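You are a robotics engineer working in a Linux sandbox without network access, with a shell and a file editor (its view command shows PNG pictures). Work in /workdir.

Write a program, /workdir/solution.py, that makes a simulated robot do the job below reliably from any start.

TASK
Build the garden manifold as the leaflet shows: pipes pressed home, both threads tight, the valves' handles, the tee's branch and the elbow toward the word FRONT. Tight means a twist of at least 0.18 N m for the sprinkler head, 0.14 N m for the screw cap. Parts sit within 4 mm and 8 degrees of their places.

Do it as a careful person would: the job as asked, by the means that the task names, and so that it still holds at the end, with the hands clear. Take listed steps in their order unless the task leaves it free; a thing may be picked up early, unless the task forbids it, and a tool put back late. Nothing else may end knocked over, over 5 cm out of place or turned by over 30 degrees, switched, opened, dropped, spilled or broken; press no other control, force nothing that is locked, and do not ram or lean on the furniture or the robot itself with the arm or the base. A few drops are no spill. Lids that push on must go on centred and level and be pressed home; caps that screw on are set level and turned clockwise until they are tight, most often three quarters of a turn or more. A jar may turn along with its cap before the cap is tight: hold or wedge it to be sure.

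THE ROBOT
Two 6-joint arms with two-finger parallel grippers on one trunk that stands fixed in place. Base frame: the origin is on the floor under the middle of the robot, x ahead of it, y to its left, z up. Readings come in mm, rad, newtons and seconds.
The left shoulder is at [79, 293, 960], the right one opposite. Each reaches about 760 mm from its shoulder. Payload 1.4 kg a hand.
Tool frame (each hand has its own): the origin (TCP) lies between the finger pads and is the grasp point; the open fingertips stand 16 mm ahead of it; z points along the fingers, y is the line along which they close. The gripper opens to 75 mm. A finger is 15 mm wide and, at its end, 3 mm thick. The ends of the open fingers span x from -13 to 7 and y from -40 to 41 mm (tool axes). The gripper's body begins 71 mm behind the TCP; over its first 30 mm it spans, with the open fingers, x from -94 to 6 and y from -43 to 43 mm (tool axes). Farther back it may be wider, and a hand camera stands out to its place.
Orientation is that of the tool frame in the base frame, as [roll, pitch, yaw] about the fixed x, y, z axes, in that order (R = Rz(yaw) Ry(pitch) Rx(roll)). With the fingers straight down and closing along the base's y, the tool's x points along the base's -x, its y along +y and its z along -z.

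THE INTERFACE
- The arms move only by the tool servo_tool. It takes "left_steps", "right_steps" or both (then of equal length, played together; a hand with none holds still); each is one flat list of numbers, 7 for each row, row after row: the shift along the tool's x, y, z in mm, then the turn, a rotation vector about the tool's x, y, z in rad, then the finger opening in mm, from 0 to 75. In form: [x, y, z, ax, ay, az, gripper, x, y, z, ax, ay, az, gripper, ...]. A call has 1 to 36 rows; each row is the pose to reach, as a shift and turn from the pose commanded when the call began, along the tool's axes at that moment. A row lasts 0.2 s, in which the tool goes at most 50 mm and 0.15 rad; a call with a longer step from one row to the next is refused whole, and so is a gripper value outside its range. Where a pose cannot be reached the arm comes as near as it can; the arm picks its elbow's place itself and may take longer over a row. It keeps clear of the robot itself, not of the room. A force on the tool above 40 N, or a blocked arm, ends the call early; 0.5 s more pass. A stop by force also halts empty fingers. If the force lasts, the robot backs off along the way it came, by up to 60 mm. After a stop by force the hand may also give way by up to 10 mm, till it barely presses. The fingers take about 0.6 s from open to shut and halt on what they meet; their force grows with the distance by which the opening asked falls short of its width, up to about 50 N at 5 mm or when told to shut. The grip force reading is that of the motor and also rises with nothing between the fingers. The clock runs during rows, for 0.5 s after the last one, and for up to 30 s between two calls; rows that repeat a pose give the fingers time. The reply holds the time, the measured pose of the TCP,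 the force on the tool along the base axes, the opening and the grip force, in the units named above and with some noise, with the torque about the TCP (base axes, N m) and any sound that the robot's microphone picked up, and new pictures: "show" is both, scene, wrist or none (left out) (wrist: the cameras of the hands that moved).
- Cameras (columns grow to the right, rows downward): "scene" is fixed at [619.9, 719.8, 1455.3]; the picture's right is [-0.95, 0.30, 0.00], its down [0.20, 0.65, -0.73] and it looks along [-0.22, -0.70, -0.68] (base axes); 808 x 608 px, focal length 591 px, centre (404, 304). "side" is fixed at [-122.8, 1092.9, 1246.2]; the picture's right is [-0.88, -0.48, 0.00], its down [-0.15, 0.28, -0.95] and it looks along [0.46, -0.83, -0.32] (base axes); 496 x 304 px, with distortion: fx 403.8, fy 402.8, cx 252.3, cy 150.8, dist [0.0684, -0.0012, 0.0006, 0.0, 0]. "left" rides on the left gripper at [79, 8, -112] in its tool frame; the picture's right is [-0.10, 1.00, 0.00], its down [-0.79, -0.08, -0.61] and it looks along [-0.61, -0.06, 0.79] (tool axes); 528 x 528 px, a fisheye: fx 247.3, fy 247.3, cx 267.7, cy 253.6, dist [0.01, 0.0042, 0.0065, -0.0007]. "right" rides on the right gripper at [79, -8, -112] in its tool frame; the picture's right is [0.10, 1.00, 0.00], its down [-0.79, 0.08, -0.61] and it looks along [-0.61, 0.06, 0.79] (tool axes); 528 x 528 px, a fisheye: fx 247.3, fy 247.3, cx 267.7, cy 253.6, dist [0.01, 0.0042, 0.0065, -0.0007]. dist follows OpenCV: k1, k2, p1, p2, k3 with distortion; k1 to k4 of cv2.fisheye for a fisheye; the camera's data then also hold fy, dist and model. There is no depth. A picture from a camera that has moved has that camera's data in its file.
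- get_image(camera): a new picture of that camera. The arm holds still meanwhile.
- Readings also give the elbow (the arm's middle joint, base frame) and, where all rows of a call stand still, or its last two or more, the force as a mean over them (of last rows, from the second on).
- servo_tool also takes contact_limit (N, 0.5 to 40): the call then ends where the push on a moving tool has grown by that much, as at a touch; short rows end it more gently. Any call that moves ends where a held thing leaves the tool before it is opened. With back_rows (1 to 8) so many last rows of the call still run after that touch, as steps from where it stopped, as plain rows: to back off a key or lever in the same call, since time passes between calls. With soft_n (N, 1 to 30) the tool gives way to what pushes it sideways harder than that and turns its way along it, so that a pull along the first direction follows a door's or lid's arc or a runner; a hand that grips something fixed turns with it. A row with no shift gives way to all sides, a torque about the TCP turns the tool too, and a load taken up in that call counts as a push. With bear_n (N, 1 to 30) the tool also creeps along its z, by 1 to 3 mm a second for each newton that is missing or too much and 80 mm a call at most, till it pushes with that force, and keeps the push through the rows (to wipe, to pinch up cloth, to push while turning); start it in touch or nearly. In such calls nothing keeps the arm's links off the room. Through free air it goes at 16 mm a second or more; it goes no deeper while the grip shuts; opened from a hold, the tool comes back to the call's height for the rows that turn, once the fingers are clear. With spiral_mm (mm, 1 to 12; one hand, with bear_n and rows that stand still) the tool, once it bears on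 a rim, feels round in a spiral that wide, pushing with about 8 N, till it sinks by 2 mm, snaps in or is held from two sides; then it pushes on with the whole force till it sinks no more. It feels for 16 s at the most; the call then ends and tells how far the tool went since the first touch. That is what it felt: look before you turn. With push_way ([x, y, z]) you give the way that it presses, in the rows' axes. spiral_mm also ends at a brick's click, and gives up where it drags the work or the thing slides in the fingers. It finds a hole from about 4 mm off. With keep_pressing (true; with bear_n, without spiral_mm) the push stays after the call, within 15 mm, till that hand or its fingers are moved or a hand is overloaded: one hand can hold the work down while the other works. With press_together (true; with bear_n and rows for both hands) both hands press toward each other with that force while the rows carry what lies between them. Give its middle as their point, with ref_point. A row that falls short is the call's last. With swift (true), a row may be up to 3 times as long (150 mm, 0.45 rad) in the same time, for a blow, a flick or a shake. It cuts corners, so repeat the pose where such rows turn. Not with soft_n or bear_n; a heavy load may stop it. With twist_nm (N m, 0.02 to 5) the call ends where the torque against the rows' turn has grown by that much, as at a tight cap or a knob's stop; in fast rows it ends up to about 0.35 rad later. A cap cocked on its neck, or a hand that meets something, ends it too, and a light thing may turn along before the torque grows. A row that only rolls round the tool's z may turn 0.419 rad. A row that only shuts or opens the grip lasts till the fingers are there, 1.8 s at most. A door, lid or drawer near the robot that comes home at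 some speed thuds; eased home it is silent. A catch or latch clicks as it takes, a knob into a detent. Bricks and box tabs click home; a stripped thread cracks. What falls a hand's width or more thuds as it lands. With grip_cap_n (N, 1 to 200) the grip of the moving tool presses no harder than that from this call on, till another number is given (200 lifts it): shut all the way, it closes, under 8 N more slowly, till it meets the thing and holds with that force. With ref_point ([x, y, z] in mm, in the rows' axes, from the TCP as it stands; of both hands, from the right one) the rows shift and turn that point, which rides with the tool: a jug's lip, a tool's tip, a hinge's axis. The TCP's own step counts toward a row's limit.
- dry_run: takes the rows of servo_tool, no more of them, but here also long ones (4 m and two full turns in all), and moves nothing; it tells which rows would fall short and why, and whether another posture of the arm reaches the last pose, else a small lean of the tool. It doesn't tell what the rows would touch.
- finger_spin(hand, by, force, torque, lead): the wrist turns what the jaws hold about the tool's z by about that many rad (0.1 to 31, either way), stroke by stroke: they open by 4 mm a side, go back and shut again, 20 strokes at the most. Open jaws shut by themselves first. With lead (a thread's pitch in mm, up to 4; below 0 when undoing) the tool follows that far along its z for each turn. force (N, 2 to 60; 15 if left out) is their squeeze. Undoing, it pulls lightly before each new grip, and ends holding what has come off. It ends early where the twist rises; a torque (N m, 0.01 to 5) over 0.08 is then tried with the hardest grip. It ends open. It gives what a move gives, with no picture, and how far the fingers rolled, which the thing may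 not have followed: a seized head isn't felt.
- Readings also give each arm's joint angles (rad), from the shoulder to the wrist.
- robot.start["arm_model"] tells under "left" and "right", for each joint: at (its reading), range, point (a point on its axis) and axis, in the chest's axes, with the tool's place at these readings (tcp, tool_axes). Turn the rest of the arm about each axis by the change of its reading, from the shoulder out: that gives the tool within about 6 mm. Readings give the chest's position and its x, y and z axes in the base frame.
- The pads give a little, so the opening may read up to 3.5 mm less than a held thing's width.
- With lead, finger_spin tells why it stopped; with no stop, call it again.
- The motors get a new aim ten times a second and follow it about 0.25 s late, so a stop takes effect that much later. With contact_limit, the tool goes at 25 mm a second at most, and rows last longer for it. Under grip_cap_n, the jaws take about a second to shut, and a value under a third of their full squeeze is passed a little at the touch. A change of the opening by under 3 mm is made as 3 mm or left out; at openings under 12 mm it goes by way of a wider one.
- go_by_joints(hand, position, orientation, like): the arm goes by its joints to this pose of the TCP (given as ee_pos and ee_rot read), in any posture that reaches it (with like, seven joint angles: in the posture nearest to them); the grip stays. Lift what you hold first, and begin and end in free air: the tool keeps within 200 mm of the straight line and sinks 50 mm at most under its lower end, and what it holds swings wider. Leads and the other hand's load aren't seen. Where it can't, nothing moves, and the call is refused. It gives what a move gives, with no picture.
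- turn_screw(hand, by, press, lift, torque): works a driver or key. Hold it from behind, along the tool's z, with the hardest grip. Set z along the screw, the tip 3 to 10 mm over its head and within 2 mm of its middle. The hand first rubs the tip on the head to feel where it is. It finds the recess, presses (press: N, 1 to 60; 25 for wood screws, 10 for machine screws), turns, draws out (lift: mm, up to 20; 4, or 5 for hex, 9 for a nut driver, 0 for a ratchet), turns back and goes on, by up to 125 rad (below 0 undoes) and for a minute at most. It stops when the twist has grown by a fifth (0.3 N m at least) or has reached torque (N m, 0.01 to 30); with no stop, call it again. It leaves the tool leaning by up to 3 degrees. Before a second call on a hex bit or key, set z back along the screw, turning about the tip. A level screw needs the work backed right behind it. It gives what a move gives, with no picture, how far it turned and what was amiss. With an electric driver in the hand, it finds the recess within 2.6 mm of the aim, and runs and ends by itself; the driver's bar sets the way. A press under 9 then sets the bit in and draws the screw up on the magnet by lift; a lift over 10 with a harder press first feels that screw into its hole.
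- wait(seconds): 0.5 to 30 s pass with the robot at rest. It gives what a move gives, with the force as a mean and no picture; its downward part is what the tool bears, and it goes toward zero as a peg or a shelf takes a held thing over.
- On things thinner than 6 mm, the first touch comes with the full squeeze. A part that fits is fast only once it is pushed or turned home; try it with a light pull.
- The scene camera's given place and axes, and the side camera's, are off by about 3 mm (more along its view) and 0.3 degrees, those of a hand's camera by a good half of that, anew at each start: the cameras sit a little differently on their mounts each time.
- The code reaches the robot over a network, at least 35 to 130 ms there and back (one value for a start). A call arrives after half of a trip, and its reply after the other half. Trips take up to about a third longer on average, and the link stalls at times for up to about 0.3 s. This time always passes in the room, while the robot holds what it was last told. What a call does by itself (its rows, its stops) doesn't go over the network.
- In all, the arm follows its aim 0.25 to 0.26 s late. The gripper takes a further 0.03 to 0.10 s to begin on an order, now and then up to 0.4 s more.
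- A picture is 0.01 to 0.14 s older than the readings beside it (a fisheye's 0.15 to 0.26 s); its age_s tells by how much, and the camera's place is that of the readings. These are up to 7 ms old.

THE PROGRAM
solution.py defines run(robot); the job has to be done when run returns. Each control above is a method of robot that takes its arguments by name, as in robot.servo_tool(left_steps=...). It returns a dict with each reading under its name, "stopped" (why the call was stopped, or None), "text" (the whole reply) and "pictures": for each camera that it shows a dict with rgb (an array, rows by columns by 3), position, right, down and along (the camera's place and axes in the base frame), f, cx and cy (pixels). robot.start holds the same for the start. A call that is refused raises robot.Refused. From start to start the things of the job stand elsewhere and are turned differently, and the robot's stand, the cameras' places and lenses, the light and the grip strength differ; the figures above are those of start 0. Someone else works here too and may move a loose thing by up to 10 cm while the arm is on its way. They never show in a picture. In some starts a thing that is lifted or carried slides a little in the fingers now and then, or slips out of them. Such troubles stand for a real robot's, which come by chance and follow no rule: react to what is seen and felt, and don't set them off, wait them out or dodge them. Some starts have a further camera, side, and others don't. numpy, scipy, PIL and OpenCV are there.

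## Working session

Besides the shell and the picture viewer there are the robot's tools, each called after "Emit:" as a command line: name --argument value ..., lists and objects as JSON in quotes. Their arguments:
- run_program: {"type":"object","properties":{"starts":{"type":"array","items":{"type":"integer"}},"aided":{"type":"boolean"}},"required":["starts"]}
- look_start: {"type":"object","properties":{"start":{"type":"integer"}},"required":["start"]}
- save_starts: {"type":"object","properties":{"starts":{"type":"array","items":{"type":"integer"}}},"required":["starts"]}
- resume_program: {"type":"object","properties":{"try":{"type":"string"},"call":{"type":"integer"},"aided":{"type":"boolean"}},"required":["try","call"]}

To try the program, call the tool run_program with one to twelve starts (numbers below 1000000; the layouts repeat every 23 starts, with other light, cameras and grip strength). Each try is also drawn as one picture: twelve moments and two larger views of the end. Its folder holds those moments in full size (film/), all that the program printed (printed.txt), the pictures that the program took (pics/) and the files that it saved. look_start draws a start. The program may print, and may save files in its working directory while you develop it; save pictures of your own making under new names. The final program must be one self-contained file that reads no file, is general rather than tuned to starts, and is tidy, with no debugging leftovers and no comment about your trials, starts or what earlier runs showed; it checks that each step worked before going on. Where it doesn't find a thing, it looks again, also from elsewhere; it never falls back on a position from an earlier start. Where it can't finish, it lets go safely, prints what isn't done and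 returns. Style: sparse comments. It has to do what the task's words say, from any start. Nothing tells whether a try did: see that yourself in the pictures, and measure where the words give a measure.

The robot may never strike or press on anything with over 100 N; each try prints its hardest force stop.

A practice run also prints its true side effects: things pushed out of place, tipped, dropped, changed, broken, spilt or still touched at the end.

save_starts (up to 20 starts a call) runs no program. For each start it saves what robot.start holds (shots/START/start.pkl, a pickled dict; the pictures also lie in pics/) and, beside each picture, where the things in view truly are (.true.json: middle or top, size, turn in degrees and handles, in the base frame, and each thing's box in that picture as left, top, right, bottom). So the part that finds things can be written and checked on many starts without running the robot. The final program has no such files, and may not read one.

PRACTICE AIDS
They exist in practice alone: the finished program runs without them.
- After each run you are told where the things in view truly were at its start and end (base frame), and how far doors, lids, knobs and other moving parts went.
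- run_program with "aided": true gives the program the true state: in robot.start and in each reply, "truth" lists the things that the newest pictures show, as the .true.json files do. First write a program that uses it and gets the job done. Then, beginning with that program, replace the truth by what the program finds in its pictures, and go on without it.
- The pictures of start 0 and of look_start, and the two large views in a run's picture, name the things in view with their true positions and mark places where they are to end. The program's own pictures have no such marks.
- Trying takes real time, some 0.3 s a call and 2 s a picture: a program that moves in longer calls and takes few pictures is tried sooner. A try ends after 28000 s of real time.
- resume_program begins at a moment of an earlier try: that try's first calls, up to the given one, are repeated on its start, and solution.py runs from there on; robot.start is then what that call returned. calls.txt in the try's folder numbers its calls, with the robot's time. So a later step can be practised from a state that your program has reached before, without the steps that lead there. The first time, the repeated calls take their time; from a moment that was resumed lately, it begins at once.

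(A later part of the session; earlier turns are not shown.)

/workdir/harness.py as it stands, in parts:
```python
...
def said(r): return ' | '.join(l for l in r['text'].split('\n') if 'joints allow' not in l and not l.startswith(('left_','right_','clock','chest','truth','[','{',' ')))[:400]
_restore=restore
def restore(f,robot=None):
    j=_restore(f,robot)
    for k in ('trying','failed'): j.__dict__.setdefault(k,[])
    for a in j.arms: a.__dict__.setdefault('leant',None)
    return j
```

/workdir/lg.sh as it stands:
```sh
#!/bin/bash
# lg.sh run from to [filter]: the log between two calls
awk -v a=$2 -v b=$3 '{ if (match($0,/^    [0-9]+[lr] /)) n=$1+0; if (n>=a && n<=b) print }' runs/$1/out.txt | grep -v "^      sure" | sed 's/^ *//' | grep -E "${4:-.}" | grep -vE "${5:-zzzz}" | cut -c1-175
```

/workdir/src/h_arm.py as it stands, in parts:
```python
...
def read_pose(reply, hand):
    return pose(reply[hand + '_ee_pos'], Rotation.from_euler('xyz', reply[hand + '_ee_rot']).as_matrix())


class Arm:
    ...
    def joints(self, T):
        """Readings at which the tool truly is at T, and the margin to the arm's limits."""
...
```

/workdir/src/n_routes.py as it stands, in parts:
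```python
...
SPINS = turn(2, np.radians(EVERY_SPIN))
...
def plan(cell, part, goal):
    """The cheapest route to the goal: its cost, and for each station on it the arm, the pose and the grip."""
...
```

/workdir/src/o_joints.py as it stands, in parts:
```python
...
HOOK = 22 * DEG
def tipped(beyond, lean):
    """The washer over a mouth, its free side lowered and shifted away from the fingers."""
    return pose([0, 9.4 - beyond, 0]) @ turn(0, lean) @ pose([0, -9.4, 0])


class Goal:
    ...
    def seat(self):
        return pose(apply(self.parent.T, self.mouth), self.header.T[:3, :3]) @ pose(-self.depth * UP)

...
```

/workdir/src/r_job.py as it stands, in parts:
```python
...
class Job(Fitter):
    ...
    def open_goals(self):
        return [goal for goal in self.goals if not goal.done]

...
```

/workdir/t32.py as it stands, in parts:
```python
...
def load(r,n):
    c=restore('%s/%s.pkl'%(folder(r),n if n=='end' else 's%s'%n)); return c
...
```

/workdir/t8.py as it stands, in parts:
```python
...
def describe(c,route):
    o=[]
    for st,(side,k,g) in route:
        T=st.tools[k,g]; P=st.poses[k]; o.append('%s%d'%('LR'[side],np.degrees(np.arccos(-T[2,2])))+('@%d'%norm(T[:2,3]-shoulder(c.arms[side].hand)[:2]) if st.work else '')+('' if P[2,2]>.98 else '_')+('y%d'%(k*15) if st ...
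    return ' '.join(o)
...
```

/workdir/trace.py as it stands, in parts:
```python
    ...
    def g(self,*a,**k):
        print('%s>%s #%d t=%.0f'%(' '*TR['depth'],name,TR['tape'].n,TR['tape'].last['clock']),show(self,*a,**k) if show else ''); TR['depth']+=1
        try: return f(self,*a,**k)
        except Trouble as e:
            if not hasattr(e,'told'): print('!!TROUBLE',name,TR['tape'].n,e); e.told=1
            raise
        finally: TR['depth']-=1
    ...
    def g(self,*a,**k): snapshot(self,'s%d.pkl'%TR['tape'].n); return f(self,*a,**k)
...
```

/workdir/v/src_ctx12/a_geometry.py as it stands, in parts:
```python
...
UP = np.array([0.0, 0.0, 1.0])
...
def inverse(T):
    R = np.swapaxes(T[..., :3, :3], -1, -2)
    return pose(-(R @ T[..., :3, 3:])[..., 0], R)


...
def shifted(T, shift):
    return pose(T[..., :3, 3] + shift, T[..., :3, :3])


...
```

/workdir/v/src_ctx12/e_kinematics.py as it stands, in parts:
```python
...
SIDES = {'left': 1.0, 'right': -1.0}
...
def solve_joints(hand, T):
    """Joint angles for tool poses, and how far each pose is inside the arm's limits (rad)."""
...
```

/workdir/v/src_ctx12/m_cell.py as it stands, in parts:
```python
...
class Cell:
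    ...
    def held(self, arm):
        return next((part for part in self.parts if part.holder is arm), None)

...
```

```bash
cd /workdir; for s in 115 117 120 122; do echo == $s; sed -n '/install/,$p' runs/030_start$s/out.txt | grep -v "^      sure" | cut -c1-190 | head -36; done
```

```text
== 115
>install #19 t=120 == washer
 >grab #19 t=120 washer R at(425 -257 737) axis(0.0 0.0 1.0) tilt6 reach365 grip(-0 12 17) cost0.3 play16
  >reach_for #19 t=120 
    20r travel<reach_for g22.1 F(-0 -1 1) Tz-0.01 s49 T(1.7 0.9 -0.5) t0 y-90.0
    21r _go2<reach_for g22.1 F(-1 0 0) Tz-0.01 s50 T(1.6 0.8 -0.5) t0 y-90.0
    22r _go2<close_in g22.1 F(0 1 -0) Tz0.00 s46 T(1.5 0.8 -0.5) t0 y-90.0
    23r _go2<close_in g22.1 F(1 0 -0) Tz-0.05 s44 T(1.5 0.8 -0.5) t0 y-90.0
    24r _go2<close_in g22.1 F(0 0 -0) Tz-0.04 s48 T(1.5 0.8 -0.5) t0 y-90.0
    25r touch<grab g22.1 F(-1 1 2) Tz-0.01
    26r pinch<grasp g5.3 F(-1 0 2) Tz-0.01
    27r pinch<grasp g5.3 F(-0 1 2) Tz-0.02
    28r _go2<take g5.3 F(1 0 -0) Tz-0.02
    29r watch<take g5.3 F(-0 -0 -2) Tz0.01 hand(1.6 -12.1 13.7) s69 T(2.2 1.5 -1.7) t1 y-82.0
 >hook_on #29 t=139 
    30r travel<hook_on g5.3 F(-2 -0 -0) Tz0.02 miss(-3.7 -5.9 22.1) lean21.6 hand(1.5 -12.0 13.6) s64 T(0.9 1.1 -1.5) t21 y-147.0 |66 T(-0.8 0.8 0.4) t0 y-90.0
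    31l travel<stand_by g75.0 F(-1 -0 -1) Tz0.04 miss(-3.7 -5.9 22.1) lean21.6
   standby 0.3s dist 308 angle 61
    32r watch<review g5.3 F(-2 -1 -1) Tz-0.01 miss(-3.5 -5.4 22.3) lean22.0 hand(1.6 -12.0 13.7) s66 T(1.6 1.6 -1.5) t21 y-147.0 |67 T(-0.9 0.7 0.3) t0 y-90.0
    33l second_look<watch g75.0 F(-2 1 1) Tz0.02 miss(-2.0 -6.2 20.2) lean22.0 hand(0.2 -12.1 15.9) s32 T(0.4 2.1 0.6) t21 y-147.0 |59 T(-0.2 0.4 0.3) t0 y-90.0
    34r _go2<hook_on g5.3 F(0 -0 0) Tz0.04 miss(-0.8 -2.0 12.8) lean22.1 hand(0.3 -12.1 16.0) s61 T(0.3 1.9 -0.0) t21 y-147.0 |66 T(-0.1 0.4 0.3) t0 y-90.0
    35l second_look<hook_on g75.0 F(-3 1 -1) Tz0.01 miss(-0.6 -2.1 12.5) lean22.2 hand(0.2 -12.1 16.2) s64 T(0.2 2.0 0.2) t21 y-147.0 |59 T(0.1 0.5 0.3) t0 y-90.0
    36r _go2<close_in g5.3 F(0 0 -0) Tz0.00 miss(-0.0 -0.9 10.3) lean22.1 hand(0.2 -12.1 16.1) s57 T(0.7 1.9 0.4) t21 y-148.0 |66 T(0.1 0.5 0.3) t0 y-90.0
    37r _go2<close_in g5.3 F(0 -1 1) Tz-0.04 miss(0.1 -0.6 10.1) lean22.1 hand(0.3 -12.1 16.1) s57 T(0.5 1.7 0.6) t21 y-147.0 |67 T(0.1 0.6 0.2) t0 y-90.0
    38r _go2<close_in g5.3 F(0 0 -0) Tz-0.01 miss(-1.2 -1.3 5.9) lean22.0 hand(0.3 -12.1 16.1) s52 T(-0.1 1.4 0.9) t21 y-147.0 |64 T(0.1 0.6 0.2) t0 y-90.0
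    39r touch<hook_on g5.3 F(0 -0 -0) Tz0.03 miss(-1.8 -1.4 -2.1) lean22.1
PEEK down beyond 2.8 aside 1.4 z -0.1 tilt 21 header [564.0, 48.0, 767.0] 0 gap 5.3 grip None
    41r touch<hook_on g5.3 F(-3 -2 5) Tz0.01 miss(-0.3 -0.7 -2.8) lean21.7
PEEK drawn beyond 2.1 aside 0.7 z -0.1 tilt 21 header [564.0, 48.0, 767.0] 0 gap 5.3 grip None
    43r touch<hook_on g5.3 F(3 0 -1) Tz0.00 miss(-13.6 -4.4 -26.7) lean6.1
PEEK level beyond -10.0 aside -4.1 z 4.9 tilt 11 header [565.0, 48.0, 767.0] 0 gap 5.3 grip None
Traceback (most recent call last):
  File "solution.py", line 2832, in run
    try: _run(robot)
         ~~~~^^^^^^^
  File "solution.py", line 2642, in run
    step()
== 117
>install #19 t=122 == washer
 >grab #19 t=122 washer R at(324 -407 737) axis(0.0 0.0 1.0) tilt6 reach280 grip(0 12 17) cost0.3 play16
  >reach_for #19 t=122 
    20r travel<reach_for g21.7 F(1 -0 0) Tz-0.02 s38 T(3.2 1.8 -0.4) t0 y-90.0
    21r _go2<reach_for g21.7 F(-1 0 0) Tz-0.01 s50 T(3.1 1.8 -0.4) t0 y-90.0
    22r _go2<close_in g21.7 F(-0 0 1) Tz-0.03 s37 T(3.1 1.8 -0.4) t0 y-90.0
    23r _go2<close_in g21.7 F(0 1 0) Tz-0.05 s37 T(3.1 1.8 -0.4) t0 y-90.0
    24r touch<grab g21.6 F(-0 -0 3) Tz0.00
    25r pinch<grasp g5.6 F(0 -0 7) Tz0.01
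    26r pinch<grasp g5.6 F(0 -0 5) Tz0.02
    27r _go2<take g5.6 F(-1 -0 -2) Tz-0.02
    28r watch<take g5.6 F(0 0 -0) Tz0.01 hand(0.0 11.9 12.5) s64 T(3.8 0.5 -1.4) t9 y-104.0
 >hook_on #28 t=142 
    29r travel<hook_on g5.5 F(-1 0 0) Tz0.02 miss(-1.9 1.5 20.6) lean20.1 hand(0.2 12.0 12.6) s62 T(2.6 1.3 -0.7) t16 y-35.0 |69 T(1.9 1.3 0.6) t0 y-92.0
    30l travel<stand_by g75.0 F(-1 1 0) Tz-0.02 miss(-1.9 1.5 20.6) lean20.1
   standby 0.5s dist 347 angle 68
    31r watch<review g5.5 F(-0 -0 1) Tz0.01 miss(-2.5 1.2 20.2) lean19.3 hand(0.5 12.0 12.7) s63 T(2.9 1.4 -0.4) t16 y-35.0 |68 T(1.7 1.2 0.6) t0 y-92.0
    32l second_look<watch g75.0 F(-1 1 -0) Tz-0.03 miss(-2.3 1.3 20.2) lean19.3 hand(0.5 12.0 12.7) s0 T(2.9 1.4 -0.4) t16 y-35.0 |72 T(1.7 1.3 0.6) t0 y-92.0
    33r _go2<hook_on g5.5 F(2 0 -1) Tz-0.01 miss(0.1 1.0 8.5) lean21.2 hand(0.5 12.0 12.6) s52 T(2.4 1.5 -0.9) t18 y-35.0 |67 T(1.6 1.1 0.5) t0 y-92.0
    34l second_look<hook_on g75.0 F(-1 1 0) Tz-0.02 miss(0.1 1.0 8.6) lean21.2 hand(0.5 12.0 12.6) s0 T(2.4 1.5 -0.9) t18 y-35.0 |73 T(1.6 1.1 0.5) t0 y-92.0
    35r _go2<close_in g5.5 F(2 -0 -0) Tz0.01 miss(0.2 0.9 7.3) lean21.4 hand(0.5 12.0 12.6) s51 T(2.3 1.6 -0.6) t19 y-34.0 |68 T(1.6 1.1 0.5) t0 y-92.0
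    36r _go2<close_in g5.5 F(2 0 -0) Tz0.01 miss(-1.0 0.7 7.2) lean21.4 hand(0.5 12.0 12.7) s50 T(2.5 1.8 -0.6) t19 y-34.0 |67 T(1.6 1.1 0.5) t0 y-92.0
    37r touch<hook_on g5.5 F(-0 0 2) Tz0.01 miss(-0.2 1.4 -0.0) lean21.6
PEEK down beyond 3.1 aside 0.4 z 0.9 tilt 19 header [464.0, -95.0, 767.0] 0 gap 5.5 grip None
    39r touch<hook_on g5.5 F(-0 0 4) Tz-0.02 miss(-0.4 -0.1 -1.3) lean21.7
PEEK drawn beyond 1.3 aside -0.5 z -0.1 tilt 20 header [464.0, -95.0, 767.0] 0 gap 5.5 grip None
    41r touch<hook_on g5.4 F(-2 1 4) Tz-0.02 miss(-0.5 0.0 0.1) lean8.6
PEEK level beyond 1.3 aside -0.5 z 1.9 tilt 7 header [464.0, -95.0, 767.0] 0 gap 5.4 grip None
Traceback (most recent call last):
  File "solution.py", line 2832, in run
    try: _run(robot)
         ~~~~^^^^^^^
  File "solution.py", line 2642, in run
    step()
    ~~~~^^
  File "solution.py", line 2826, in _b
== 120
>install #17 t=102 == washer
 >grab #17 t=102 washer R at(326 -355 737) axis(0.0 -0.0 1.0) tilt6 reach272 grip(-0 12 17) cost0.3 play16
  >reach_for #17 t=102 
    18r travel<reach_for g21.7 F(-1 1 0) Tz0.02 s41 T(0.6 -0.7 -0.4) t0 y-90.0
    19r _go2<reach_for g21.7 F(-0 -1 1) Tz0.03 s32 T(0.5 -0.7 -0.4) t0 y-90.0
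    20r _go2<close_in g21.7 F(-0 0 1) Tz-0.01 s26 T(0.5 -0.7 -0.5) t0 y-90.0
    21r touch<grab g21.7 F(-1 0 4) Tz-0.01
    22r pinch<grasp g5.0 F(-1 -0 1) Tz-0.02
    23r pinch<grasp g5.0 F(0 -0 2) Tz0.00
    24r _go2<take g5.0 F(1 0 0) Tz-0.03
    25r watch<take g5.0 F(-1 0 -1) Tz-0.01 hand(0.5 -12.0 14.9) s63 T(1.0 -0.2 -0.4) t1 y-88.0
 >hook_on #25 t=120 
    26r travel<hook_on g5.0 F(-0 -1 1) Tz-0.03 miss(6.1 -5.5 22.7) lean22.0 hand(0.5 -12.0 15.0) s74 T(6.6 -2.0 -2.8) t21 y-54.0 |49 T(3.8 -1.8 0.4) t0 y110.0
    27l travel<stand_by g75.0 F(0 0 1) Tz0.04 miss(6.1 -5.5 22.7) lean22.0
   standby 0.5s dist 271 angle 95
    28r watch<review g5.0 F(1 -0 0) Tz0.02 miss(5.8 -5.6 21.5) lean21.9 hand(0.7 -12.0 15.0) s70 T(7.6 -2.1 -3.0) t21 y-54.0 |50 T(4.3 -2.1 0.4) t0 y110.0
    29l second_look<watch g75.0 F(-0 1 1) Tz0.00 miss(6.7 -4.9 19.8) lean21.8 hand(-0.4 -12.1 16.8) s67 T(4.8 -3.2 -1.4) t21 y-54.0 |68 T(3.3 -2.2 0.4) t0 y110.0
    30r _go2<hook_on g5.0 F(1 0 1) Tz0.01 miss(1.9 -4.5 9.4) lean22.1 hand(-0.3 -12.1 16.6) s53 T(4.6 -2.5 -1.0) t21 y-54.0 |53 T(3.3 -2.2 0.4) t0 y110.0
    31l second_look<hook_on g75.0 F(0 -0 1) Tz0.02 miss(1.9 -4.5 9.2) lean22.1 hand(-0.4 -12.1 16.8) s65 T(4.5 -2.6 -0.9) t21 y-54.0 |66 T(3.3 -2.2 0.4) t0 y110.0
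    32r _go2<close_in g5.0 F(-1 -0 0) Tz-0.02 miss(2.6 -3.3 7.7) lean22.3 hand(-0.3 -12.1 16.7) s55 T(4.8 -2.7 -1.3) t21 y-54.0 |52 T(3.4 -2.2 0.3) t0 y110.0
    33r _go2<close_in g5.0 F(1 1 -1) Tz0.00 miss(2.1 -2.5 7.7) lean22.4 hand(-0.3 -12.1 16.5) s53 T(4.3 -2.5 -1.5) t21 y-54.0 |53 T(3.4 -2.2 0.3) t0 y110.0
    34r touch<hook_on g5.0 F(0 -0 3) Tz-0.02 miss(2.6 -1.8 -0.2) lean22.4
PEEK down beyond 4.0 aside -3.0 z 1.9 tilt 21 header [410.0, -53.0, 767.0] 0 gap 5.0 grip None
    36r touch<hook_on g5.0 F(-1 -3 5) Tz0.05 miss(1.2 -1.7 -1.3) lean22.3
PEEK drawn beyond 3.6 aside -2.0 z 0.9 tilt 21 header [410.0, -53.0, 767.0] 0 gap 5.0 grip None
    38r touch<hook_on g5.0 F(-2 -3 2) Tz0.04 miss(0.9 -2.2 -0.9) lean12.1
PEEK level beyond 3.3 aside -1.1 z 0.9 tilt 10 header [410.0, -53.0, 767.0] 0 gap 5.0 grip None
Traceback (most recent call last):
  File "solution.py", line 2832, in run
    try: _run(robot)
         ~~~~^^^^^^^
  File "solution.py", line 2642, in run
    step()
    ~~~~^^
  File "solution.py", line 2826, in _b
    try: _build(self)
== 122
>install #25 t=183 == washer
 >grab #25 t=183 washer R at(324 -205 737) axis(0.0 0.0 1.0) tilt4 reach278 grip(-0 12 17) cost0.3 play16
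  >reach_for #25 t=183 
    26r travel<reach_for g22.0 F(-1 -0 1) Tz-0.01 s30 T(3.6 -1.5 -0.6) t0 y-90.0
    27r _go2<reach_for g22.0 F(-0 -0 1) Tz-0.01 s28 T(3.6 -1.5 -0.6) t0 y-90.0
    28r _go2<close_in g22.0 F(1 -0 2) Tz0.00 s26 T(3.6 -1.5 -0.6) t0 y-90.0
    29r touch<grab g22.0 F(-0 0 5) Tz-0.02
    30r pinch<grasp g5.3 F(1 -0 4) Tz0.01
    31r pinch<grasp g5.3 F(1 -0 6) Tz0.00
    32r _go2<take g5.3 F(1 -1 -0) Tz0.01
    33r watch<take g5.3 F(1 -0 -1) Tz0.03 hand(1.2 -12.2 14.3) s69 T(4.4 1.0 -1.7) t2 y-81.0
 >hook_on #33 t=202 
    34r travel<hook_on g5.3 F(-1 -0 -0) Tz0.02 miss(-0.4 -5.2 18.7) lean21.2 hand(1.1 -12.3 14.4) s58 T(5.1 -2.1 -1.7) t22 y-115.0 |55 T(4.8 -1.8 -0.0) t0 y-90.0
    35l travel<stand_by g74.9 F(-0 -0 -0) Tz0.00 miss(-0.4 -5.2 18.7) lean21.2
   standby 0.4s dist 272 angle 90
    36r watch<review g5.3 F(-0 -1 0) Tz0.00 miss(-0.5 -5.7 18.2) lean21.2 hand(0.9 -12.3 14.7) s60 T(4.7 -1.2 -1.2) t22 y-115.0 |52 T(4.4 -2.3 -0.1) t0 y-90.0
    37l second_look<watch g74.9 F(-2 -0 0) Tz0.01 miss(0.3 -5.4 17.7) lean21.2 hand(0.4 -12.4 15.7) s18 T(3.7 -1.4 -0.3) t22 y-115.0 |62 T(3.7 -2.4 -0.0) t0 y-90.0
    38r _go2<hook_on g5.3 F(-2 -0 -0) Tz0.00 miss(-1.2 -2.1 9.7) lean22.1 hand(0.4 -12.3 15.7) s51 T(3.1 -1.6 -0.3) t22 y-115.0 |49 T(3.7 -2.4 -0.1) t0 y-90.0
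    39l second_look<hook_on g74.9 F(-1 1 -0) Tz0.00 miss(-0.5 -1.7 8.8) lean22.1 hand(-0.2 -12.4 16.7) s66 T(2.4 -1.9 0.6) t22 y-115.0 |64 T(3.7 -2.3 -0.1) t0 y-90.0
    40r _go2<close_in g5.3 F(-1 -1 0) Tz-0.02 miss(0.2 -1.2 8.2) lean22.2 hand(-0.2 -12.4 16.7) s51 T(2.8 -2.4 1.2) t22 y-115.0 |50 T(3.7 -2.2 -0.1) t0 y-90.0
    41r touch<hook_on g5.3 F(-1 -1 3) Tz0.01 miss(1.4 -0.7 2.2) lean22.5
PEEK down beyond 1.0 aside -2.0 z 4.9 tilt 23 header [441.0, 121.0, 767.0] 0 gap 5.3 grip None
    43r touch<hook_on g5.3 F(-2 -2 4) Tz0.03 miss(0.1 -0.6 -3.4) lean21.9
PEEK drawn beyond 1.0 aside -1.0 z -1.1 tilt 22 header [441.0, 121.0, 767.0] 0 gap 5.3 grip None
    45r touch<hook_on g5.3 F(-2 -1 2) Tz0.02 miss(0.3 -0.7 -1.8) lean8.8
PEEK level beyond 1.0 aside -1.0 z 0.9 tilt 9 header [441.0, 121.0, 767.0] 0 gap 5.3 grip None
Traceback (most recent call last):
  File "solution.py", line 2832, in run
    try: _run(robot)
         ~~~~^^^^^^^
  File "solution.py", line 2642, in run
    step()
    ~~~~^^
  File "solution.py", line 2826, in _b
    try: _build(self)
         ~~~~~~^^^^^^
```

```bash
cd /workdir; cat t32.py; cat src/e_kinematics.py; ls runs/030_start115; cat runs/030_start115/calls.txt | tail -8 | cut -c1-400
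```

```text
from pv import *
from t8 import describe
def load(r,n):
    c=restore('%s/%s.pkl'%(folder(r),n if n=='end' else 's%s'%n)); return c
if __name__=='__main__':
    c=load(*sys.argv[1:3]); g=c.open_goals()[0]; print(g.name,g.seat()[:3,3].round(),c.table.round())
    for p in c.parts:
        if p.name==g.name and p in c.world.bodies and not isinstance(p.holder,Body):
            grips,kind=Grips(p),kind_of(p.name); end=Station(c,grips,shifted(g.seat(),g.drop*UP)@SPINS,g.depth-g.drop+20,1.0); a=end.best.copy(); end.checked()
            print(p.centre.round(),p.T[:3,2].round(2),'end',np.isfinite(a).sum(1),np.isfinite(end.best).sum(1),end.best.min(1))
            for k in np.flatnonzero(np.isfinite(a).any(0))[::3]: T=grips.tools[k]; print('   ',T[:3,3].round(),'tilt %.0f'%np.degrees(np.arccos(-T[2,2])),'up' if T[2,0]>0 else 'dn',a[:,k].round(1),end.best[:,k].round(1))
            t=time.time(); cost,route=plan(c,p,g); print(cost,describe(c,route),time.time()-t)


# ---------------------------------------------------------------- the arms' geometry

SIDES = {'left': 1.0, 'right': -1.0}
JOINT_LOW = np.array([-2.5, -1.536, 0.30, -1.536, -1.536, -2.059])
JOINT_HIGH = np.array([2.5, 2.059, 3.054, 1.536, 1.536, 2.059])
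UPPER_ARM, FOREARM, FOREARM_BEND = 264.0, np.hypot(245, 60), np.arctan2(60, 245)
JOINT_AXES = (2, 1, 1, 1, 0, 2)
FINGERS_DOWN = turn(1, np.pi)
WRIST_TO_TOOL = pose([-44, 0, -166.3]) @ FINGERS_DOWN


def shoulder(hand):
    return np.array([60.0, 300 * SIDES[hand], 960.0])


def links(hand, q):
    """Frames of the six joints and of the tool."""
    q = np.asarray(q, float) + [0, 0, 0, -np.pi, 0, 0]
    steps = (shoulder(hand), (20, 0, 0), (0, 0, UPPER_ARM), (-60, 0, 245), (0, 0, -74), (0, 0, 0))
    frames = [np.eye(4)]
    for k in range(6):
        frames.append(frames[-1] @ pose(steps[k]) @ turn(JOINT_AXES[k], q[..., k]))
    return frames[1:] + [frames[-1] @ WRIST_TO_TOOL]


def solve_joints(hand, T):
    """Joint angles for tool poses, and how far each pose is inside the arm's limits (rad)."""
    wrist = T @ inverse(WRIST_TO_TOOL)
    x, y, z = np.moveaxis(wrist[..., :3, 3] - shoulder(hand), -1, 0)
    bearing = np.arctan2(y, x)
    M = turn(2, -bearing) @ wrist
    pitch = np.arctan2(M[..., 0, 2], M[..., 2, 2])
    r, z = np.hypot(x, y) - 20 + 74 * np.sin(pitch), z + 74 * np.cos(pitch)
    cos = (r * r + z * z - UPPER_ARM ** 2 - FOREARM ** 2) / (2 * UPPER_ARM * FOREARM)
    bend = np.arccos(np.clip(cos, -1, 1))
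    lean = np.arctan2(r, z) - np.arctan2(FOREARM * np.sin(bend), UPPER_ARM + FOREARM * np.cos(bend))
    q = np.stack([bearing, lean, bend + FOREARM_BEND, pitch + np.pi - lean - bend - FOREARM_BEND,
                  np.arcsin(np.clip(-M[..., 1, 2], -1, 1)), np.arctan2(M[..., 1, 0], M[..., 1, 1])], -1)
    margin = np.minimum(q - JOINT_LOW, JOINT_HIGH - q).min(-1)
    return q, np.minimum(margin, np.where(cos < 1, bend - 0.2, 0.8 - cos))


def jacobian(hand, q):
    """Shift of the TCP and turn of the tool for each joint's turn."""
    frames = links(hand, q)
    axes = np.array([frame[:3, k] for frame, k in zip(frames, JOINT_AXES)])
    return np.c_[np.cross(axes, frames[6][:3, 3] - np.array(frames)[:6, :3, 3]), axes].T


def leaning(heading, tilt):
    """Tool pointing down, its fingers raised by tilt toward the heading."""
    return turn(2, heading) @ turn(1, -np.asarray(tilt)) @ FINGERS_DOWN
calls.txt
end.pkl
film
film.png
out.txt
pics
printed.txt
s19.pkl
s29.pkl
s44.pkl
solution.py
37 157.6 s servo_tool
38 159.2 s servo_tool
39 160.8 s servo_tool
40 160.9 s get_image
41 162.4 s servo_tool
42 162.5 s get_image
43 165.3 s servo_tool
44 165.4 s get_image
```

```bash
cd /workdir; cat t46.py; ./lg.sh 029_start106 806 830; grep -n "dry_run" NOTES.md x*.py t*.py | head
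```

```text
from t32 import *
import re
def bulk(hand,q,gap):
    fr=links(hand,q); return [Body('arm',s,fr[k]) for k,s in [*LIMBS.items(),(6,gripper(round(gap)))]]
for r in sorted(glob.glob('runs/02[7-9]_*')):
    L=pickle.load(open(r+'/tape.pkl','rb')); rows=[]
    for n in sorted(L):
        name,args,rep=L[n][:3]
        if not isinstance(rep,dict) or name=='start': continue
        h='left' if 'left_steps' in args else 'right'; o='right' if h=='left' else 'left'
        if norm(np.subtract(rep['left_ee_pos'],rep['right_ee_pos']))>400 and 'other arm' not in rep['text']: continue
        q={k:solve_joints(k,read_pose(rep,k))[0] for k in SIDES}
        B=bulk(o,q[o],rep[o+'_finger_gap']); T=links(h,q[h])[6]
        g=min(clearance(carried(T,hand_balls(rep[h+'_finger_gap'])),B,-np.inf),clearance(forearm_balls(h,q[h]),B,-np.inf))
        rows.append((g,n,h[0],'other arm' in rep['text']))
    print(r[5:],'met:',['%d%s %.0f'%(n,h,g) for g,n,h,m in rows if m],'| least ok:',['%d%s %.0f'%(n,h,g) for g,n,h,m in sorted(rows) if not m and g<24][:8])
806r _go2<close_in g46.9 F(-2 -0 0) Tz0.02 miss(-0.7 0.3 -5.5) lean1.2 s36 T(-3.1 0.2 0.9) t1 y-74.0 |37 T(-0.7 0.7 1.1) t0 y-89.0
807r _go2<close_in g46.9 F(-2 -2 1) Tz0.01 miss(-0.6 0.3 -5.5) lean1.3 s41 T(-3.2 0.2 1.0) t1 y-74.0 |39 T(-0.7 0.7 1.2) t0 y-89.0
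808r pinch<grasp g30.9 F(0 -0 -0) Tz0.02 miss(-0.6 0.3 -5.5) lean1.3
809r pinch<grasp g30.9 F(-0 0 0) Tz-0.01 miss(-0.6 0.3 -5.5) lean1.3
810r touch<turn_part g30.9 F(-0 -1 3) Tz0.06 miss(-1.6 0.2 -6.6) lean1.1
811r touch<turn_part g30.9 F(-2 -3 5) Tz0.06 miss(-1.2 0.2 -7.6) lean0.8
812r touch<turn_part g30.9 F(-2 -4 4) Tz0.07 miss(-0.9 -0.5 -7.5) lean0.8
813r touch<turn_part g30.9 F(-2 -3 3) Tz0.03 miss(-0.8 -0.1 -7.4) lean0.9
>leave #813 t=1877 
!!TROUBLE leave 814 the right arm has fallen short
815l let_go<screw_tight g42.8 F(0 -1 0) Tz-0.02 miss(-1.5 0.1 -6.7) lean0.9
816l _go2<let_go g42.8 F(-1 -2 1) Tz0.01 miss(-0.9 -0.0 -5.9) lean1.4 hand(-12.8 -0.0 4.6) s56 T(-2.8 0.7 1.3) t0 y-148.0 |31 T(-0.7 0.7 1.1) t0 y-89.0
>recover #816 t=1882 
>leave #816 t=1882 
817r touch<relax g30.9 F(0 1 4) Tz0.01 miss(0.1 -1.0 -5.9) lean0.9
818r let_go<leave g46.9 F(-1 -2 0) Tz0.05 miss(-0.1 -0.0 -5.9) lean0.7
!!TROUBLE leave 819 the right arm has fallen short
>find_header #819 t=1885 
!!TROUBLE find_header 819 no clear way for the left arm
>recover #819 t=1885 
>find_header #819 t=1885 
!!TROUBLE find_header 819 no clear way for the left arm
>recover #819 t=1885 
>find_header #819 t=1885 
!!TROUBLE find_header 819 no clear way for the left arm
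>recover #819 t=1885 
>find_header #819 t=1885 
!!TROUBLE find_header 819 no clear way for the left arm
>recover #819 t=1885 
>find_header #819 t=1885 
!!TROUBLE find_header 819 no clear way for the left arm
>recover #819 t=1885 
>find_header #819 t=1885 
!!TROUBLE find_header 819 no clear way for the left arm
>recover #819 t=1885 
>find_header #819 t=1885 
!!TROUBLE find_header 819 no clear way for the left arm
>recover #819 t=1885 
>find_header #819 t=1885 
!!TROUBLE find_header 819 no clear way for the left arm
>recover #819 t=1885 
>find_header #819 t=1885 
!!TROUBLE find_header 819 no clear way for the left arm
>recover #819 t=1885 
>find_header #819 t=1885 
!!TROUBLE find_header 819 no clear way for the left arm
>recover #819 t=1885 
>find_header #819 t=1885 
!!TROUBLE find_header 819 no clear way for the left arm
!!SKIPPED sprinkler head 0 no clear way for the left arm
>recover #819 t=1885 
>find_header #819 t=1885 
!!TROUBLE find_header 819 no clear way for the left arm
>install #819 t=1885 == stub pipe
>grab #819 t=1885 stub pipe L at(415 312 729) axis(0.0 0.0 1.0) tilt29 reach355 grip(0 0 50) cost0.2 play16
>reach_for #819 t=1885 
!!TROUBLE reach_for 820 the right arm has fallen short
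>recover #820 t=1916 
>find_header #820 t=1916 
!!TROUBLE find_header 820 no clear way for the left arm
>recover #820 t=1916 
>find_header #820 t=1916 
!!TROUBLE find_header 820 no clear way for the left arm
>recover #820 t=1916 
>find_header #820 t=1916 
!!TROUBLE find_header 820 no clear way for the left arm
>recover #820 t=1916 
>find_header #820 t=1916 
!!TROUBLE find_header 820 no clear way for the left arm
>recover #820 t=1916 
>find_header #820 t=1916 
!!TROUBLE find_header 820 no clear way for the left arm
>recover #820 t=1916 
>find_header #820 t=1916 
!!TROUBLE find_header 820 no clear way for the left arm
>recover #820 t=1916 
>find_header #820 t=1916 
!!TROUBLE find_header 820 no clear way for the left arm
>recover #820 t=1916 
>find_header #820 t=1916 
!!TROUBLE find_header 820 no clear way for the left arm
>recover #820 t=1916 
>find_header #820 t=1916 
!!TROUBLE find_header 820 no clear way for the left arm
>recover #820 t=1916 
>find_header #820 t=1916 
!!TROUBLE find_header 820 no clear way for the left arm
>recover #820 t=1916 
>find_header #820 t=1916 
!!TROUBLE find_header 820 no clear way for the left arm
!!SKIPPED stub pipe 1 no clear way for the left arm
>recover #820 t=1916 
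>find_header #820 t=1916 
!!TROUBLE find_header 820 no clear way for the left arm
>install #820 t=1916 == stub pipe
>grab #820 t=1916 stub pipe L at(415 312 729) axis(0.0 0.0 1.0) tilt36 reach355 grip(0 0 50) cost0.2 play16
>reach_for #820 t=1916 
!!TROUBLE reach_for 821 the right arm has fallen short
>recover #821 t=1946 
>find_header #821 t=1946 
!!TROUBLE find_header 821 no clear way for the left arm
>recover #821 t=1946 
>find_header #821 t=1946 
!!TROUBLE find_header 821 no clear way for the left arm
>recover #821 t=1946 
>find_header #821 t=1946 
!!TROUBLE find_header 821 no clear way for the left arm
>recover #821 t=1946 
>find_header #821 t=1946 
!!TROUBLE find_header 821 no clear way for the left arm
>recover #821 t=1946 
>find_header #821 t=1946 
!!TROUBLE find_header 821 no clear way for the left arm
>recover #821 t=1946 
>find_header #821 t=1946 
!!TROUBLE find_header 821 no clear way for the left arm
>recover #821 t=1946 
>find_header #821 t=1946 
!!TROUBLE find_header 821 no clear way for the left arm
>recover #821 t=1946 
>find_header #821 t=1946 
!!TROUBLE find_header 821 no clear way for the left arm
>recover #821 t=1946 
>find_header #821 t=1946 
!!TROUBLE find_header 821 no clear way for the left arm
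>recover #821 t=1946 
>find_header #821 t=1946 
!!TROUBLE find_header 821 no clear way for the left arm
>recover #821 t=1946 
>find_header #821 t=1946 
!!TROUBLE find_header 821 no clear way for the left arm
!!SKIPPED stub pipe 2 no clear way for the left arm
>recover #821 t=1946 
>find_header #821 t=1946 
!!TROUBLE find_header 821 no clear way for the left arm
>install #821 t=1946 == stub pipe
>grab #821 t=1946 stub pipe R at(388 245 730) axis(0.0 -0.0 1.0) tilt44 reach636 grip(0 0 50) cost0.5 play16
>reach_for #821 t=1946 
!!TROUBLE reach_for 821 no clear way for the left arm
>recover #821 t=1946 
>find_header #821 t=1946 
!!TROUBLE find_header 821 no clear way for the left arm
>recover #821 t=1946 
>find_header #821 t=1946 
!!TROUBLE find_header 821 no clear way for the left arm
>recover #821 t=1946 
>find_header #821 t=1946 
!!TROUBLE find_header 821 no clear way for the left arm
>recover #821 t=1946 
>find_header #821 t=1946 
!!TROUBLE find_header 821 no clear way for the left arm
>recover #821 t=1946 
>find_header #821 t=1946 
!!TROUBLE find_header 821 no clear way for the left arm
>recover #821 t=1946 
>find_header #821 t=1946 
!!TROUBLE find_header 821 no clear way for the left arm
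>recover #821 t=1946 
>find_header #821 t=1946 
!!TROUBLE find_header 821 no clear way for the left arm
>recover #821 t=1946 
>find_header #821 t=1946 
!!TROUBLE find_header 821 no clear way for the left arm
>recover #821 t=1946 
>find_header #821 t=1946 
!!TROUBLE find_header 821 no clear way for the left arm
>recover #821 t=1946 
>find_header #821 t=1946 
!!TROUBLE find_header 821 no clear way for the left arm
>recover #821 t=1946 
>find_header #821 t=1946 
!!TROUBLE find_header 821 no clear way for the left arm
!!SKIPPED stub pipe 3 no clear way for the left arm
>recover #821 t=1946 
>find_header #821 t=1946 
!!TROUBLE find_header 821 no clear way for the left arm
>inspect #821 t=1946 
fitted washer True sure 0 miss (-0.7 -0.0 -13.9) askew -0.0  T(-3.6 1.7 1.3) t0 y-41.0 |  T(-0.7 0.7 1.1) t0 y-89.0
>inspect #822 t=1977 
fitted blue valve True sure 0 miss (-0.7 0.0 -23.8) askew -0.4  T(-3.3 0.8 1.6) t0 y-90.0 |  T(-0.7 0.7 1.1) t0 y-89.0
>inspect #822 t=1977 
fitted red valve True sure 0 miss (-0.1 -0.0 -23.6) askew 0.2  T(-3.4 1.1 1.5) t0 y-89.0 |  T(-0.7 0.7 1.1) t0 y-89.0
>inspect #823 t=2008 
fitted tee True sure 0 miss (-0.2 0.0 -22.6) askew -1.6  T(-1.3 1.1 1.3) t1 y-90.0 |  T(-0.7 0.7 1.1) t0 y-89.0
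>inspect #824 t=2019 
fitted screw cap True sure 0 miss (0.1 -0.1 -11.8) askew 0.0  T(0.2 0.8 0.9) t0 y121.0 |  T(-0.7 0.7 1.1) t0 y-89.0
>withdraw #826 t=2024 
!!TROUBLE withdraw 826 no clear way for the left arm
Stopped: no clear way for the left arm.
Not done: sprinkler head, stub pipe, stub pipe, stub pipe, hose tail, elbow, stop end.
END calls 826 clock 2024.0 cpu 810 rss 469
```

```bash
cd /workdir; cat > t47.py <<'EOF'
from t32 import *
import re
for r,ns in (('029_start106',(813,814,818,819,820)),('029_start114',(622,623)),('029_start110',(583,)),('029_start112',(442,))):
    L=pickle.load(open('runs/'+r+'/tape.pkl','rb'))
    for n in ns:
        name,args,rep=L[n][:3]
        print(r,n,said(rep)[:330])
        T={k:read_pose(rep,k) for k in SIDES}
        for k in SIDES:
            q=solve_joints(k,T[k])[0]; print('   ',k,T[k][:3,3].round(),'z',T[k][:3,2].round(2),'x',T[k][:3,0].round(2),'q',np.degrees(q).round(),'gap',rep[k+'_finger_gap'])
EOF
python t47.py
```

```text
029_start106 813 
    left [512. 137. 877.] z [ 0.01 -0.97 -0.24] x [-0.   -0.24  0.97] q [  1.  59.  80.  42. -76.  88.] gap 25.8
    right [506. 136. 920.] z [ 0.9  -0.22 -0.38] x [-0.36  0.1  -0.93] q [ 56.  69.  30.  42. -61. -47.] gap 30.9
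029_start106 814 right hand out of reach, approached as far as the arm can: row 1 (row 1: the arm would meet the other arm; short by 14.0 mm and 0.035 rad)
    left [512. 137. 877.] z [ 0.01 -0.97 -0.24] x [-0.   -0.24  0.97] q [  1.  59.  80.  42. -76.  88.] gap 25.8
    right [507. 135. 921.] z [ 0.9  -0.23 -0.38] x [-0.36  0.11 -0.93] q [ 56.  69.  29.  43. -61. -48.] gap 30.9
029_start106 818 right hand out of reach, approached as far as the arm can: row 1 (row 1: the arm is stretched; short by 0.0 mm and 0.052 rad)
    left [513. 166. 886.] z [ 0.01 -0.97 -0.23] x [ 0.01 -0.23  0.97] q [  5.  63.  70.  64. -76.  72.] gap 42.8
    right [506. 135. 922.] z [ 0.9  -0.23 -0.37] x [-0.36  0.11 -0.93] q [ 56.  68.  30.  42. -61. -48.] gap 46.9
029_start106 819 right hand out of reach, approached as far as the arm can: row 1 (row 1: the arm would meet the other arm; short by 16.0 mm and 0.035 rad)
    left [513. 166. 886.] z [ 0.01 -0.97 -0.23] x [ 0.01 -0.23  0.97] q [  5.  63.  70.  64. -76.  72.] gap 42.8
    right [506. 135. 922.] z [ 0.9  -0.23 -0.37] x [-0.36  0.11 -0.93] q [ 56.  68.  30.  42. -61. -48.] gap 46.9
029_start106 820 right hand out of reach, approached as far as the arm can: row 1 (row 1: the arm would meet the other arm; short by 42.0 mm and 0.035 rad)
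    left [513. 167. 886.] z [ 0.01 -0.97 -0.24] x [ 0.01 -0.24  0.97] q [  5.  63.  70.  64. -76.  73.] gap 42.8
    right [507. 136. 923.] z [ 0.9  -0.23 -0.37] x [-0.35  0.11 -0.93] q [ 56.  68.  30.  42. -61. -48.] gap 46.9
029_start114 622 
    left [503. 178. 873.] z [ 0.06 -0.97 -0.25] x [ 0.11 -0.24  0.96] q [  7.  59.  83.  50. -75.  83.] gap 25.6
    right [479. 178. 926.] z [ 0.96 -0.16 -0.23] x [-0.21  0.14 -0.97] q [ 62.  64.  46.  17. -67. -40.] gap 46.7
029_start114 623 right hand out of reach, approached as far as the arm can: row 1 (row 1: the arm would meet the other arm; short by 17.0 mm and 0.035 rad)
    left [503. 178. 873.] z [ 0.06 -0.97 -0.25] x [ 0.11 -0.24  0.96] q [  7.  59.  83.  50. -75.  83.] gap 25.6
    right [479. 178. 926.] z [ 0.96 -0.16 -0.24] x [-0.21  0.14 -0.97] q [ 62.  64.  46.  18. -67. -40.] gap 46.7
029_start110 583 right hand out of reach, approached as far as the arm can: row 1 (row 1: the arm would meet the other arm; short by 9.0 mm and 0.017 rad)
    left [538. 190. 876.] z [-0.   -0.86 -0.51] x [-0.01 -0.51  0.86] q [  7.  64.  58.  69. -59.  76.] gap 25.8
    right [525. 189. 921.] z [ 0.97 -0.04 -0.24] x [-0.24  0.   -0.97] q [ 58.  70.  37.   9. -57. -22.] gap 46.7
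029_start112 442 right hand out of reach, approached as far as the arm can: row 1 (row 1: the arm would meet the other arm; short by 30.0 mm and 0.07 rad)
    left [ 274. -294.  892.] z [ 0.46 -0.59 -0.67] x [-0.42  0.52 -0.74] q [-73.  55.  53.  25.  16.  15.] gap 75.0
    right [ 483. -376.  837.] z [ 0.27 -0.13 -0.95] x [-0.83  0.48 -0.3 ] q [-10.  34.  93.  36.  -5. -19.] gap 75.0
```

View /workdir/runs/029_start106/film.png

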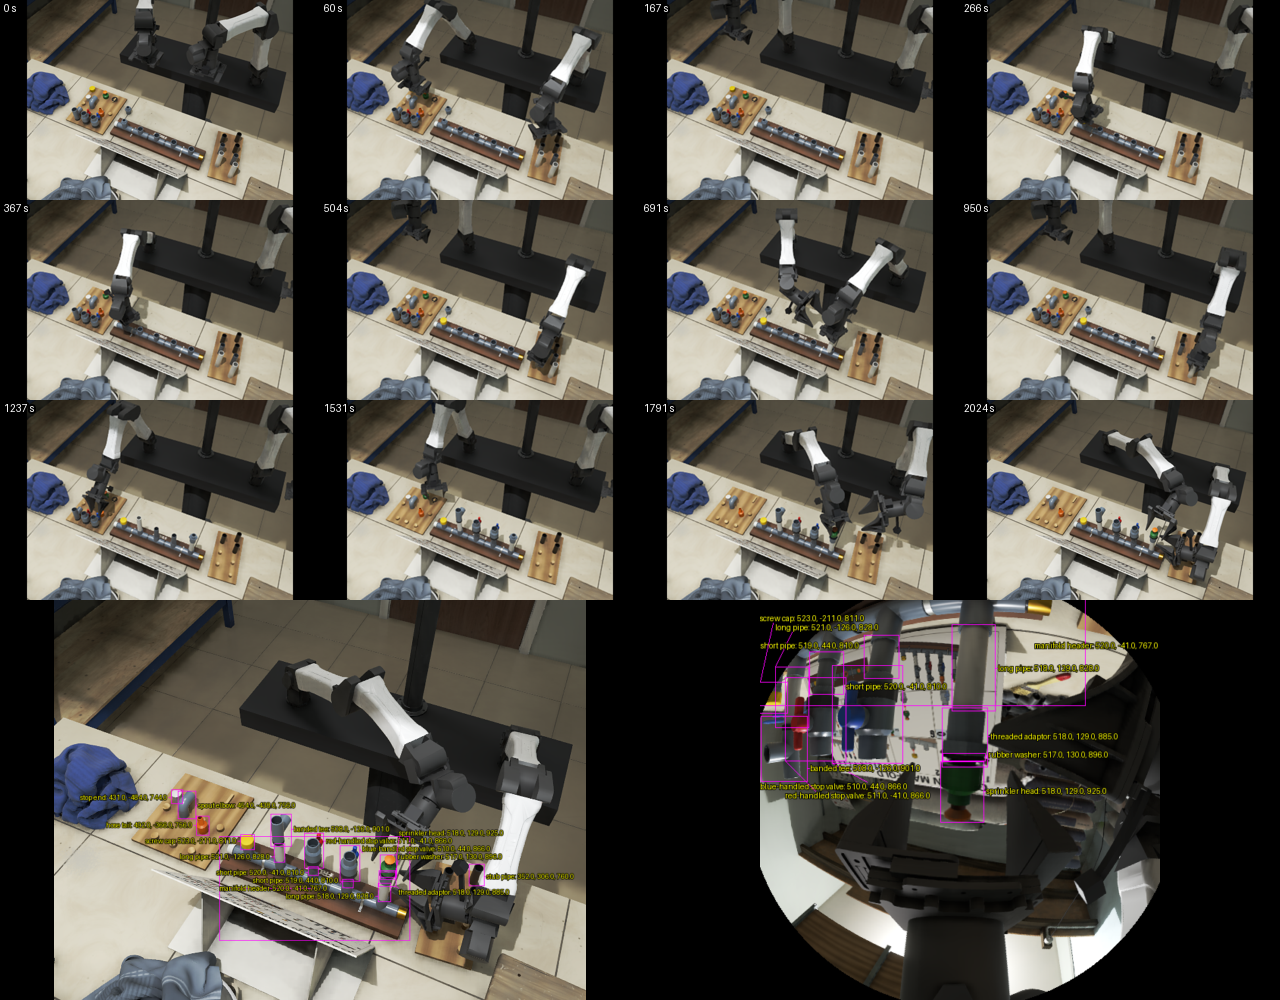

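```bash
cd /workdir; cat > v/q.py <<'EOF'
from t32 import *
c=load('030_start115',29); g=c.open_goals()[0]; a=c.arms[1]; p=c.held(a)
cost,route=plan(c,p,g); st,(side,k,gi)=route[0]; print(cost,describe(c,route))
for h,b,l in ((1,3,1),(-1,-3,1),(-1,-3,.7),(-1,-3,.4)):
    T=shifted(g.seat(),(g.depth+h)*UP)@SPINS[k]@tipped(b,l*HOOK)@inverse(p.T)@a.T; q,m=a.joints(T); print(np.degrees(q).round(),m)
c=load('030_start115',44); a=c.arms[1]; print(np.degrees(a.q).round(1),np.degrees(a.command).round(1),a.T[:3,3])
EOF
PYTHONPATH=. python v/q.py; head -20 pv.py
```

```text
# pv.py run call[,call..] [zoom half cx cy] : wrist pictures of these calls; O=0 leaves out the overlay
from dv2 import *
exec(open('/workdir/harness.py').read())
def folder(r): return glob.glob('/workdir/runs/'+r+'*')[0] if not os.path.exists('/workdir/runs/'+r) else '/workdir/runs/'+r
_pal={}
def look_of(log,files,n):
    while len(log[n])<4: n+=1
    e=log[n][3]; v=View(_fill(log[n][2],files)['pictures'][e['hand']]); v.T=e['view']; v.hands=[Body('hand',gripper(round(e["gap"]),True),e['tool'])]
    k=tuple(e['white']); v.palette=_pal[k]=_pal.get(k) or Palette(e['white']); B=[Body(m,SHAPES[m],T) for m,T,h in e['bodies']]
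    for b,(m,T,h) in zip(B,e['bodies']): b.held=h
    return n,v,B
def tile(ims,f='v/a.png',w=1100):
    k=max(1,min(len(ims),int(w/ims[0].shape[1]))); ims=ims+[ims[0]*0]*(-len(ims)%k); cv2.imwrite(f,np.vstack([np.hstack(ims[i:i+k]) for i in range(0,len(ims),k)]))
def crop(v,B,z,half,cx,cy,text=''):
    im=draw(v,Outline(v,B,B+v.hands) if B else None,z); cx,cy=np.clip([cx,cy],half,528-half); im=im[int(z*(cy-half)):,int(z*(cx-half)):][:int(2*z*half),:int(2*z*half)].copy(); cv2.putText(im,text,(3,14),0,.5,(0,0,255)); return im
if __name__=='__main__':
    log,files=load_tape(folder(sys.argv[1])); z,half,cx,cy=[float(x) for x in (sys.argv[3:]+['2','80','267','220'][len(sys.argv)-3:])]; ims=[]
    for n in map(int,sys.argv[2].split(',')):
        n,v,B=look_of(log,files,n); ims.append(crop(v,B*(os.environ.get('O')!='0'),z,half,cx,cy,str(n)))
    tile(ims)Traceback (most recent call last):
  File "/workdir/v/q.py", line 1, in <module>
    from t32 import *
  File "/workdir/t32.py", line 1, in <module>
    from pv import *
  File "/workdir/pv.py", line 2, in <module>
    from dv2 import *
  File "/workdir/dv2.py", line 1, in <module>
    from dev import *
  File "/workdir/dev.py", line 2, in <module>
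    for f in sorted(glob.glob('/workdir/src/*.py')): exec(compile(open(f).read(),f,'exec'))
                                                     ~~~~^^^^^^^^^^^^^^^^^^^^^^^^^^^^^^^^^^
  File "/workdir/src/a_geometry.py", line 7, in <module>
    import cv2
ModuleNotFoundError: No module named 'cv2'
```

```bash
cd /workdir; echo $PYTHONPATH; cp v/q.py q.py; python q.py
```

```text
1.5860013076610362 R22@538_
[ 13.  54.  64.  43.   6. -63.] 0.6797301923748056
[ 14.  55.  62.  44.   6. -64.] 0.6367127227276399
[ 15.  63.  45.  59.   2. -64.] 0.33909115271838147
[ 16.  78.  14.  80.  -1. -64.] -0.22944968270945768
[ 16.4  78.3  18.1  79.1  -2.8 -65.3] [ 16.7  79.6  13.7  81.1  -3.2 -65.6] [ 555.81 -118.95  804.75]
```

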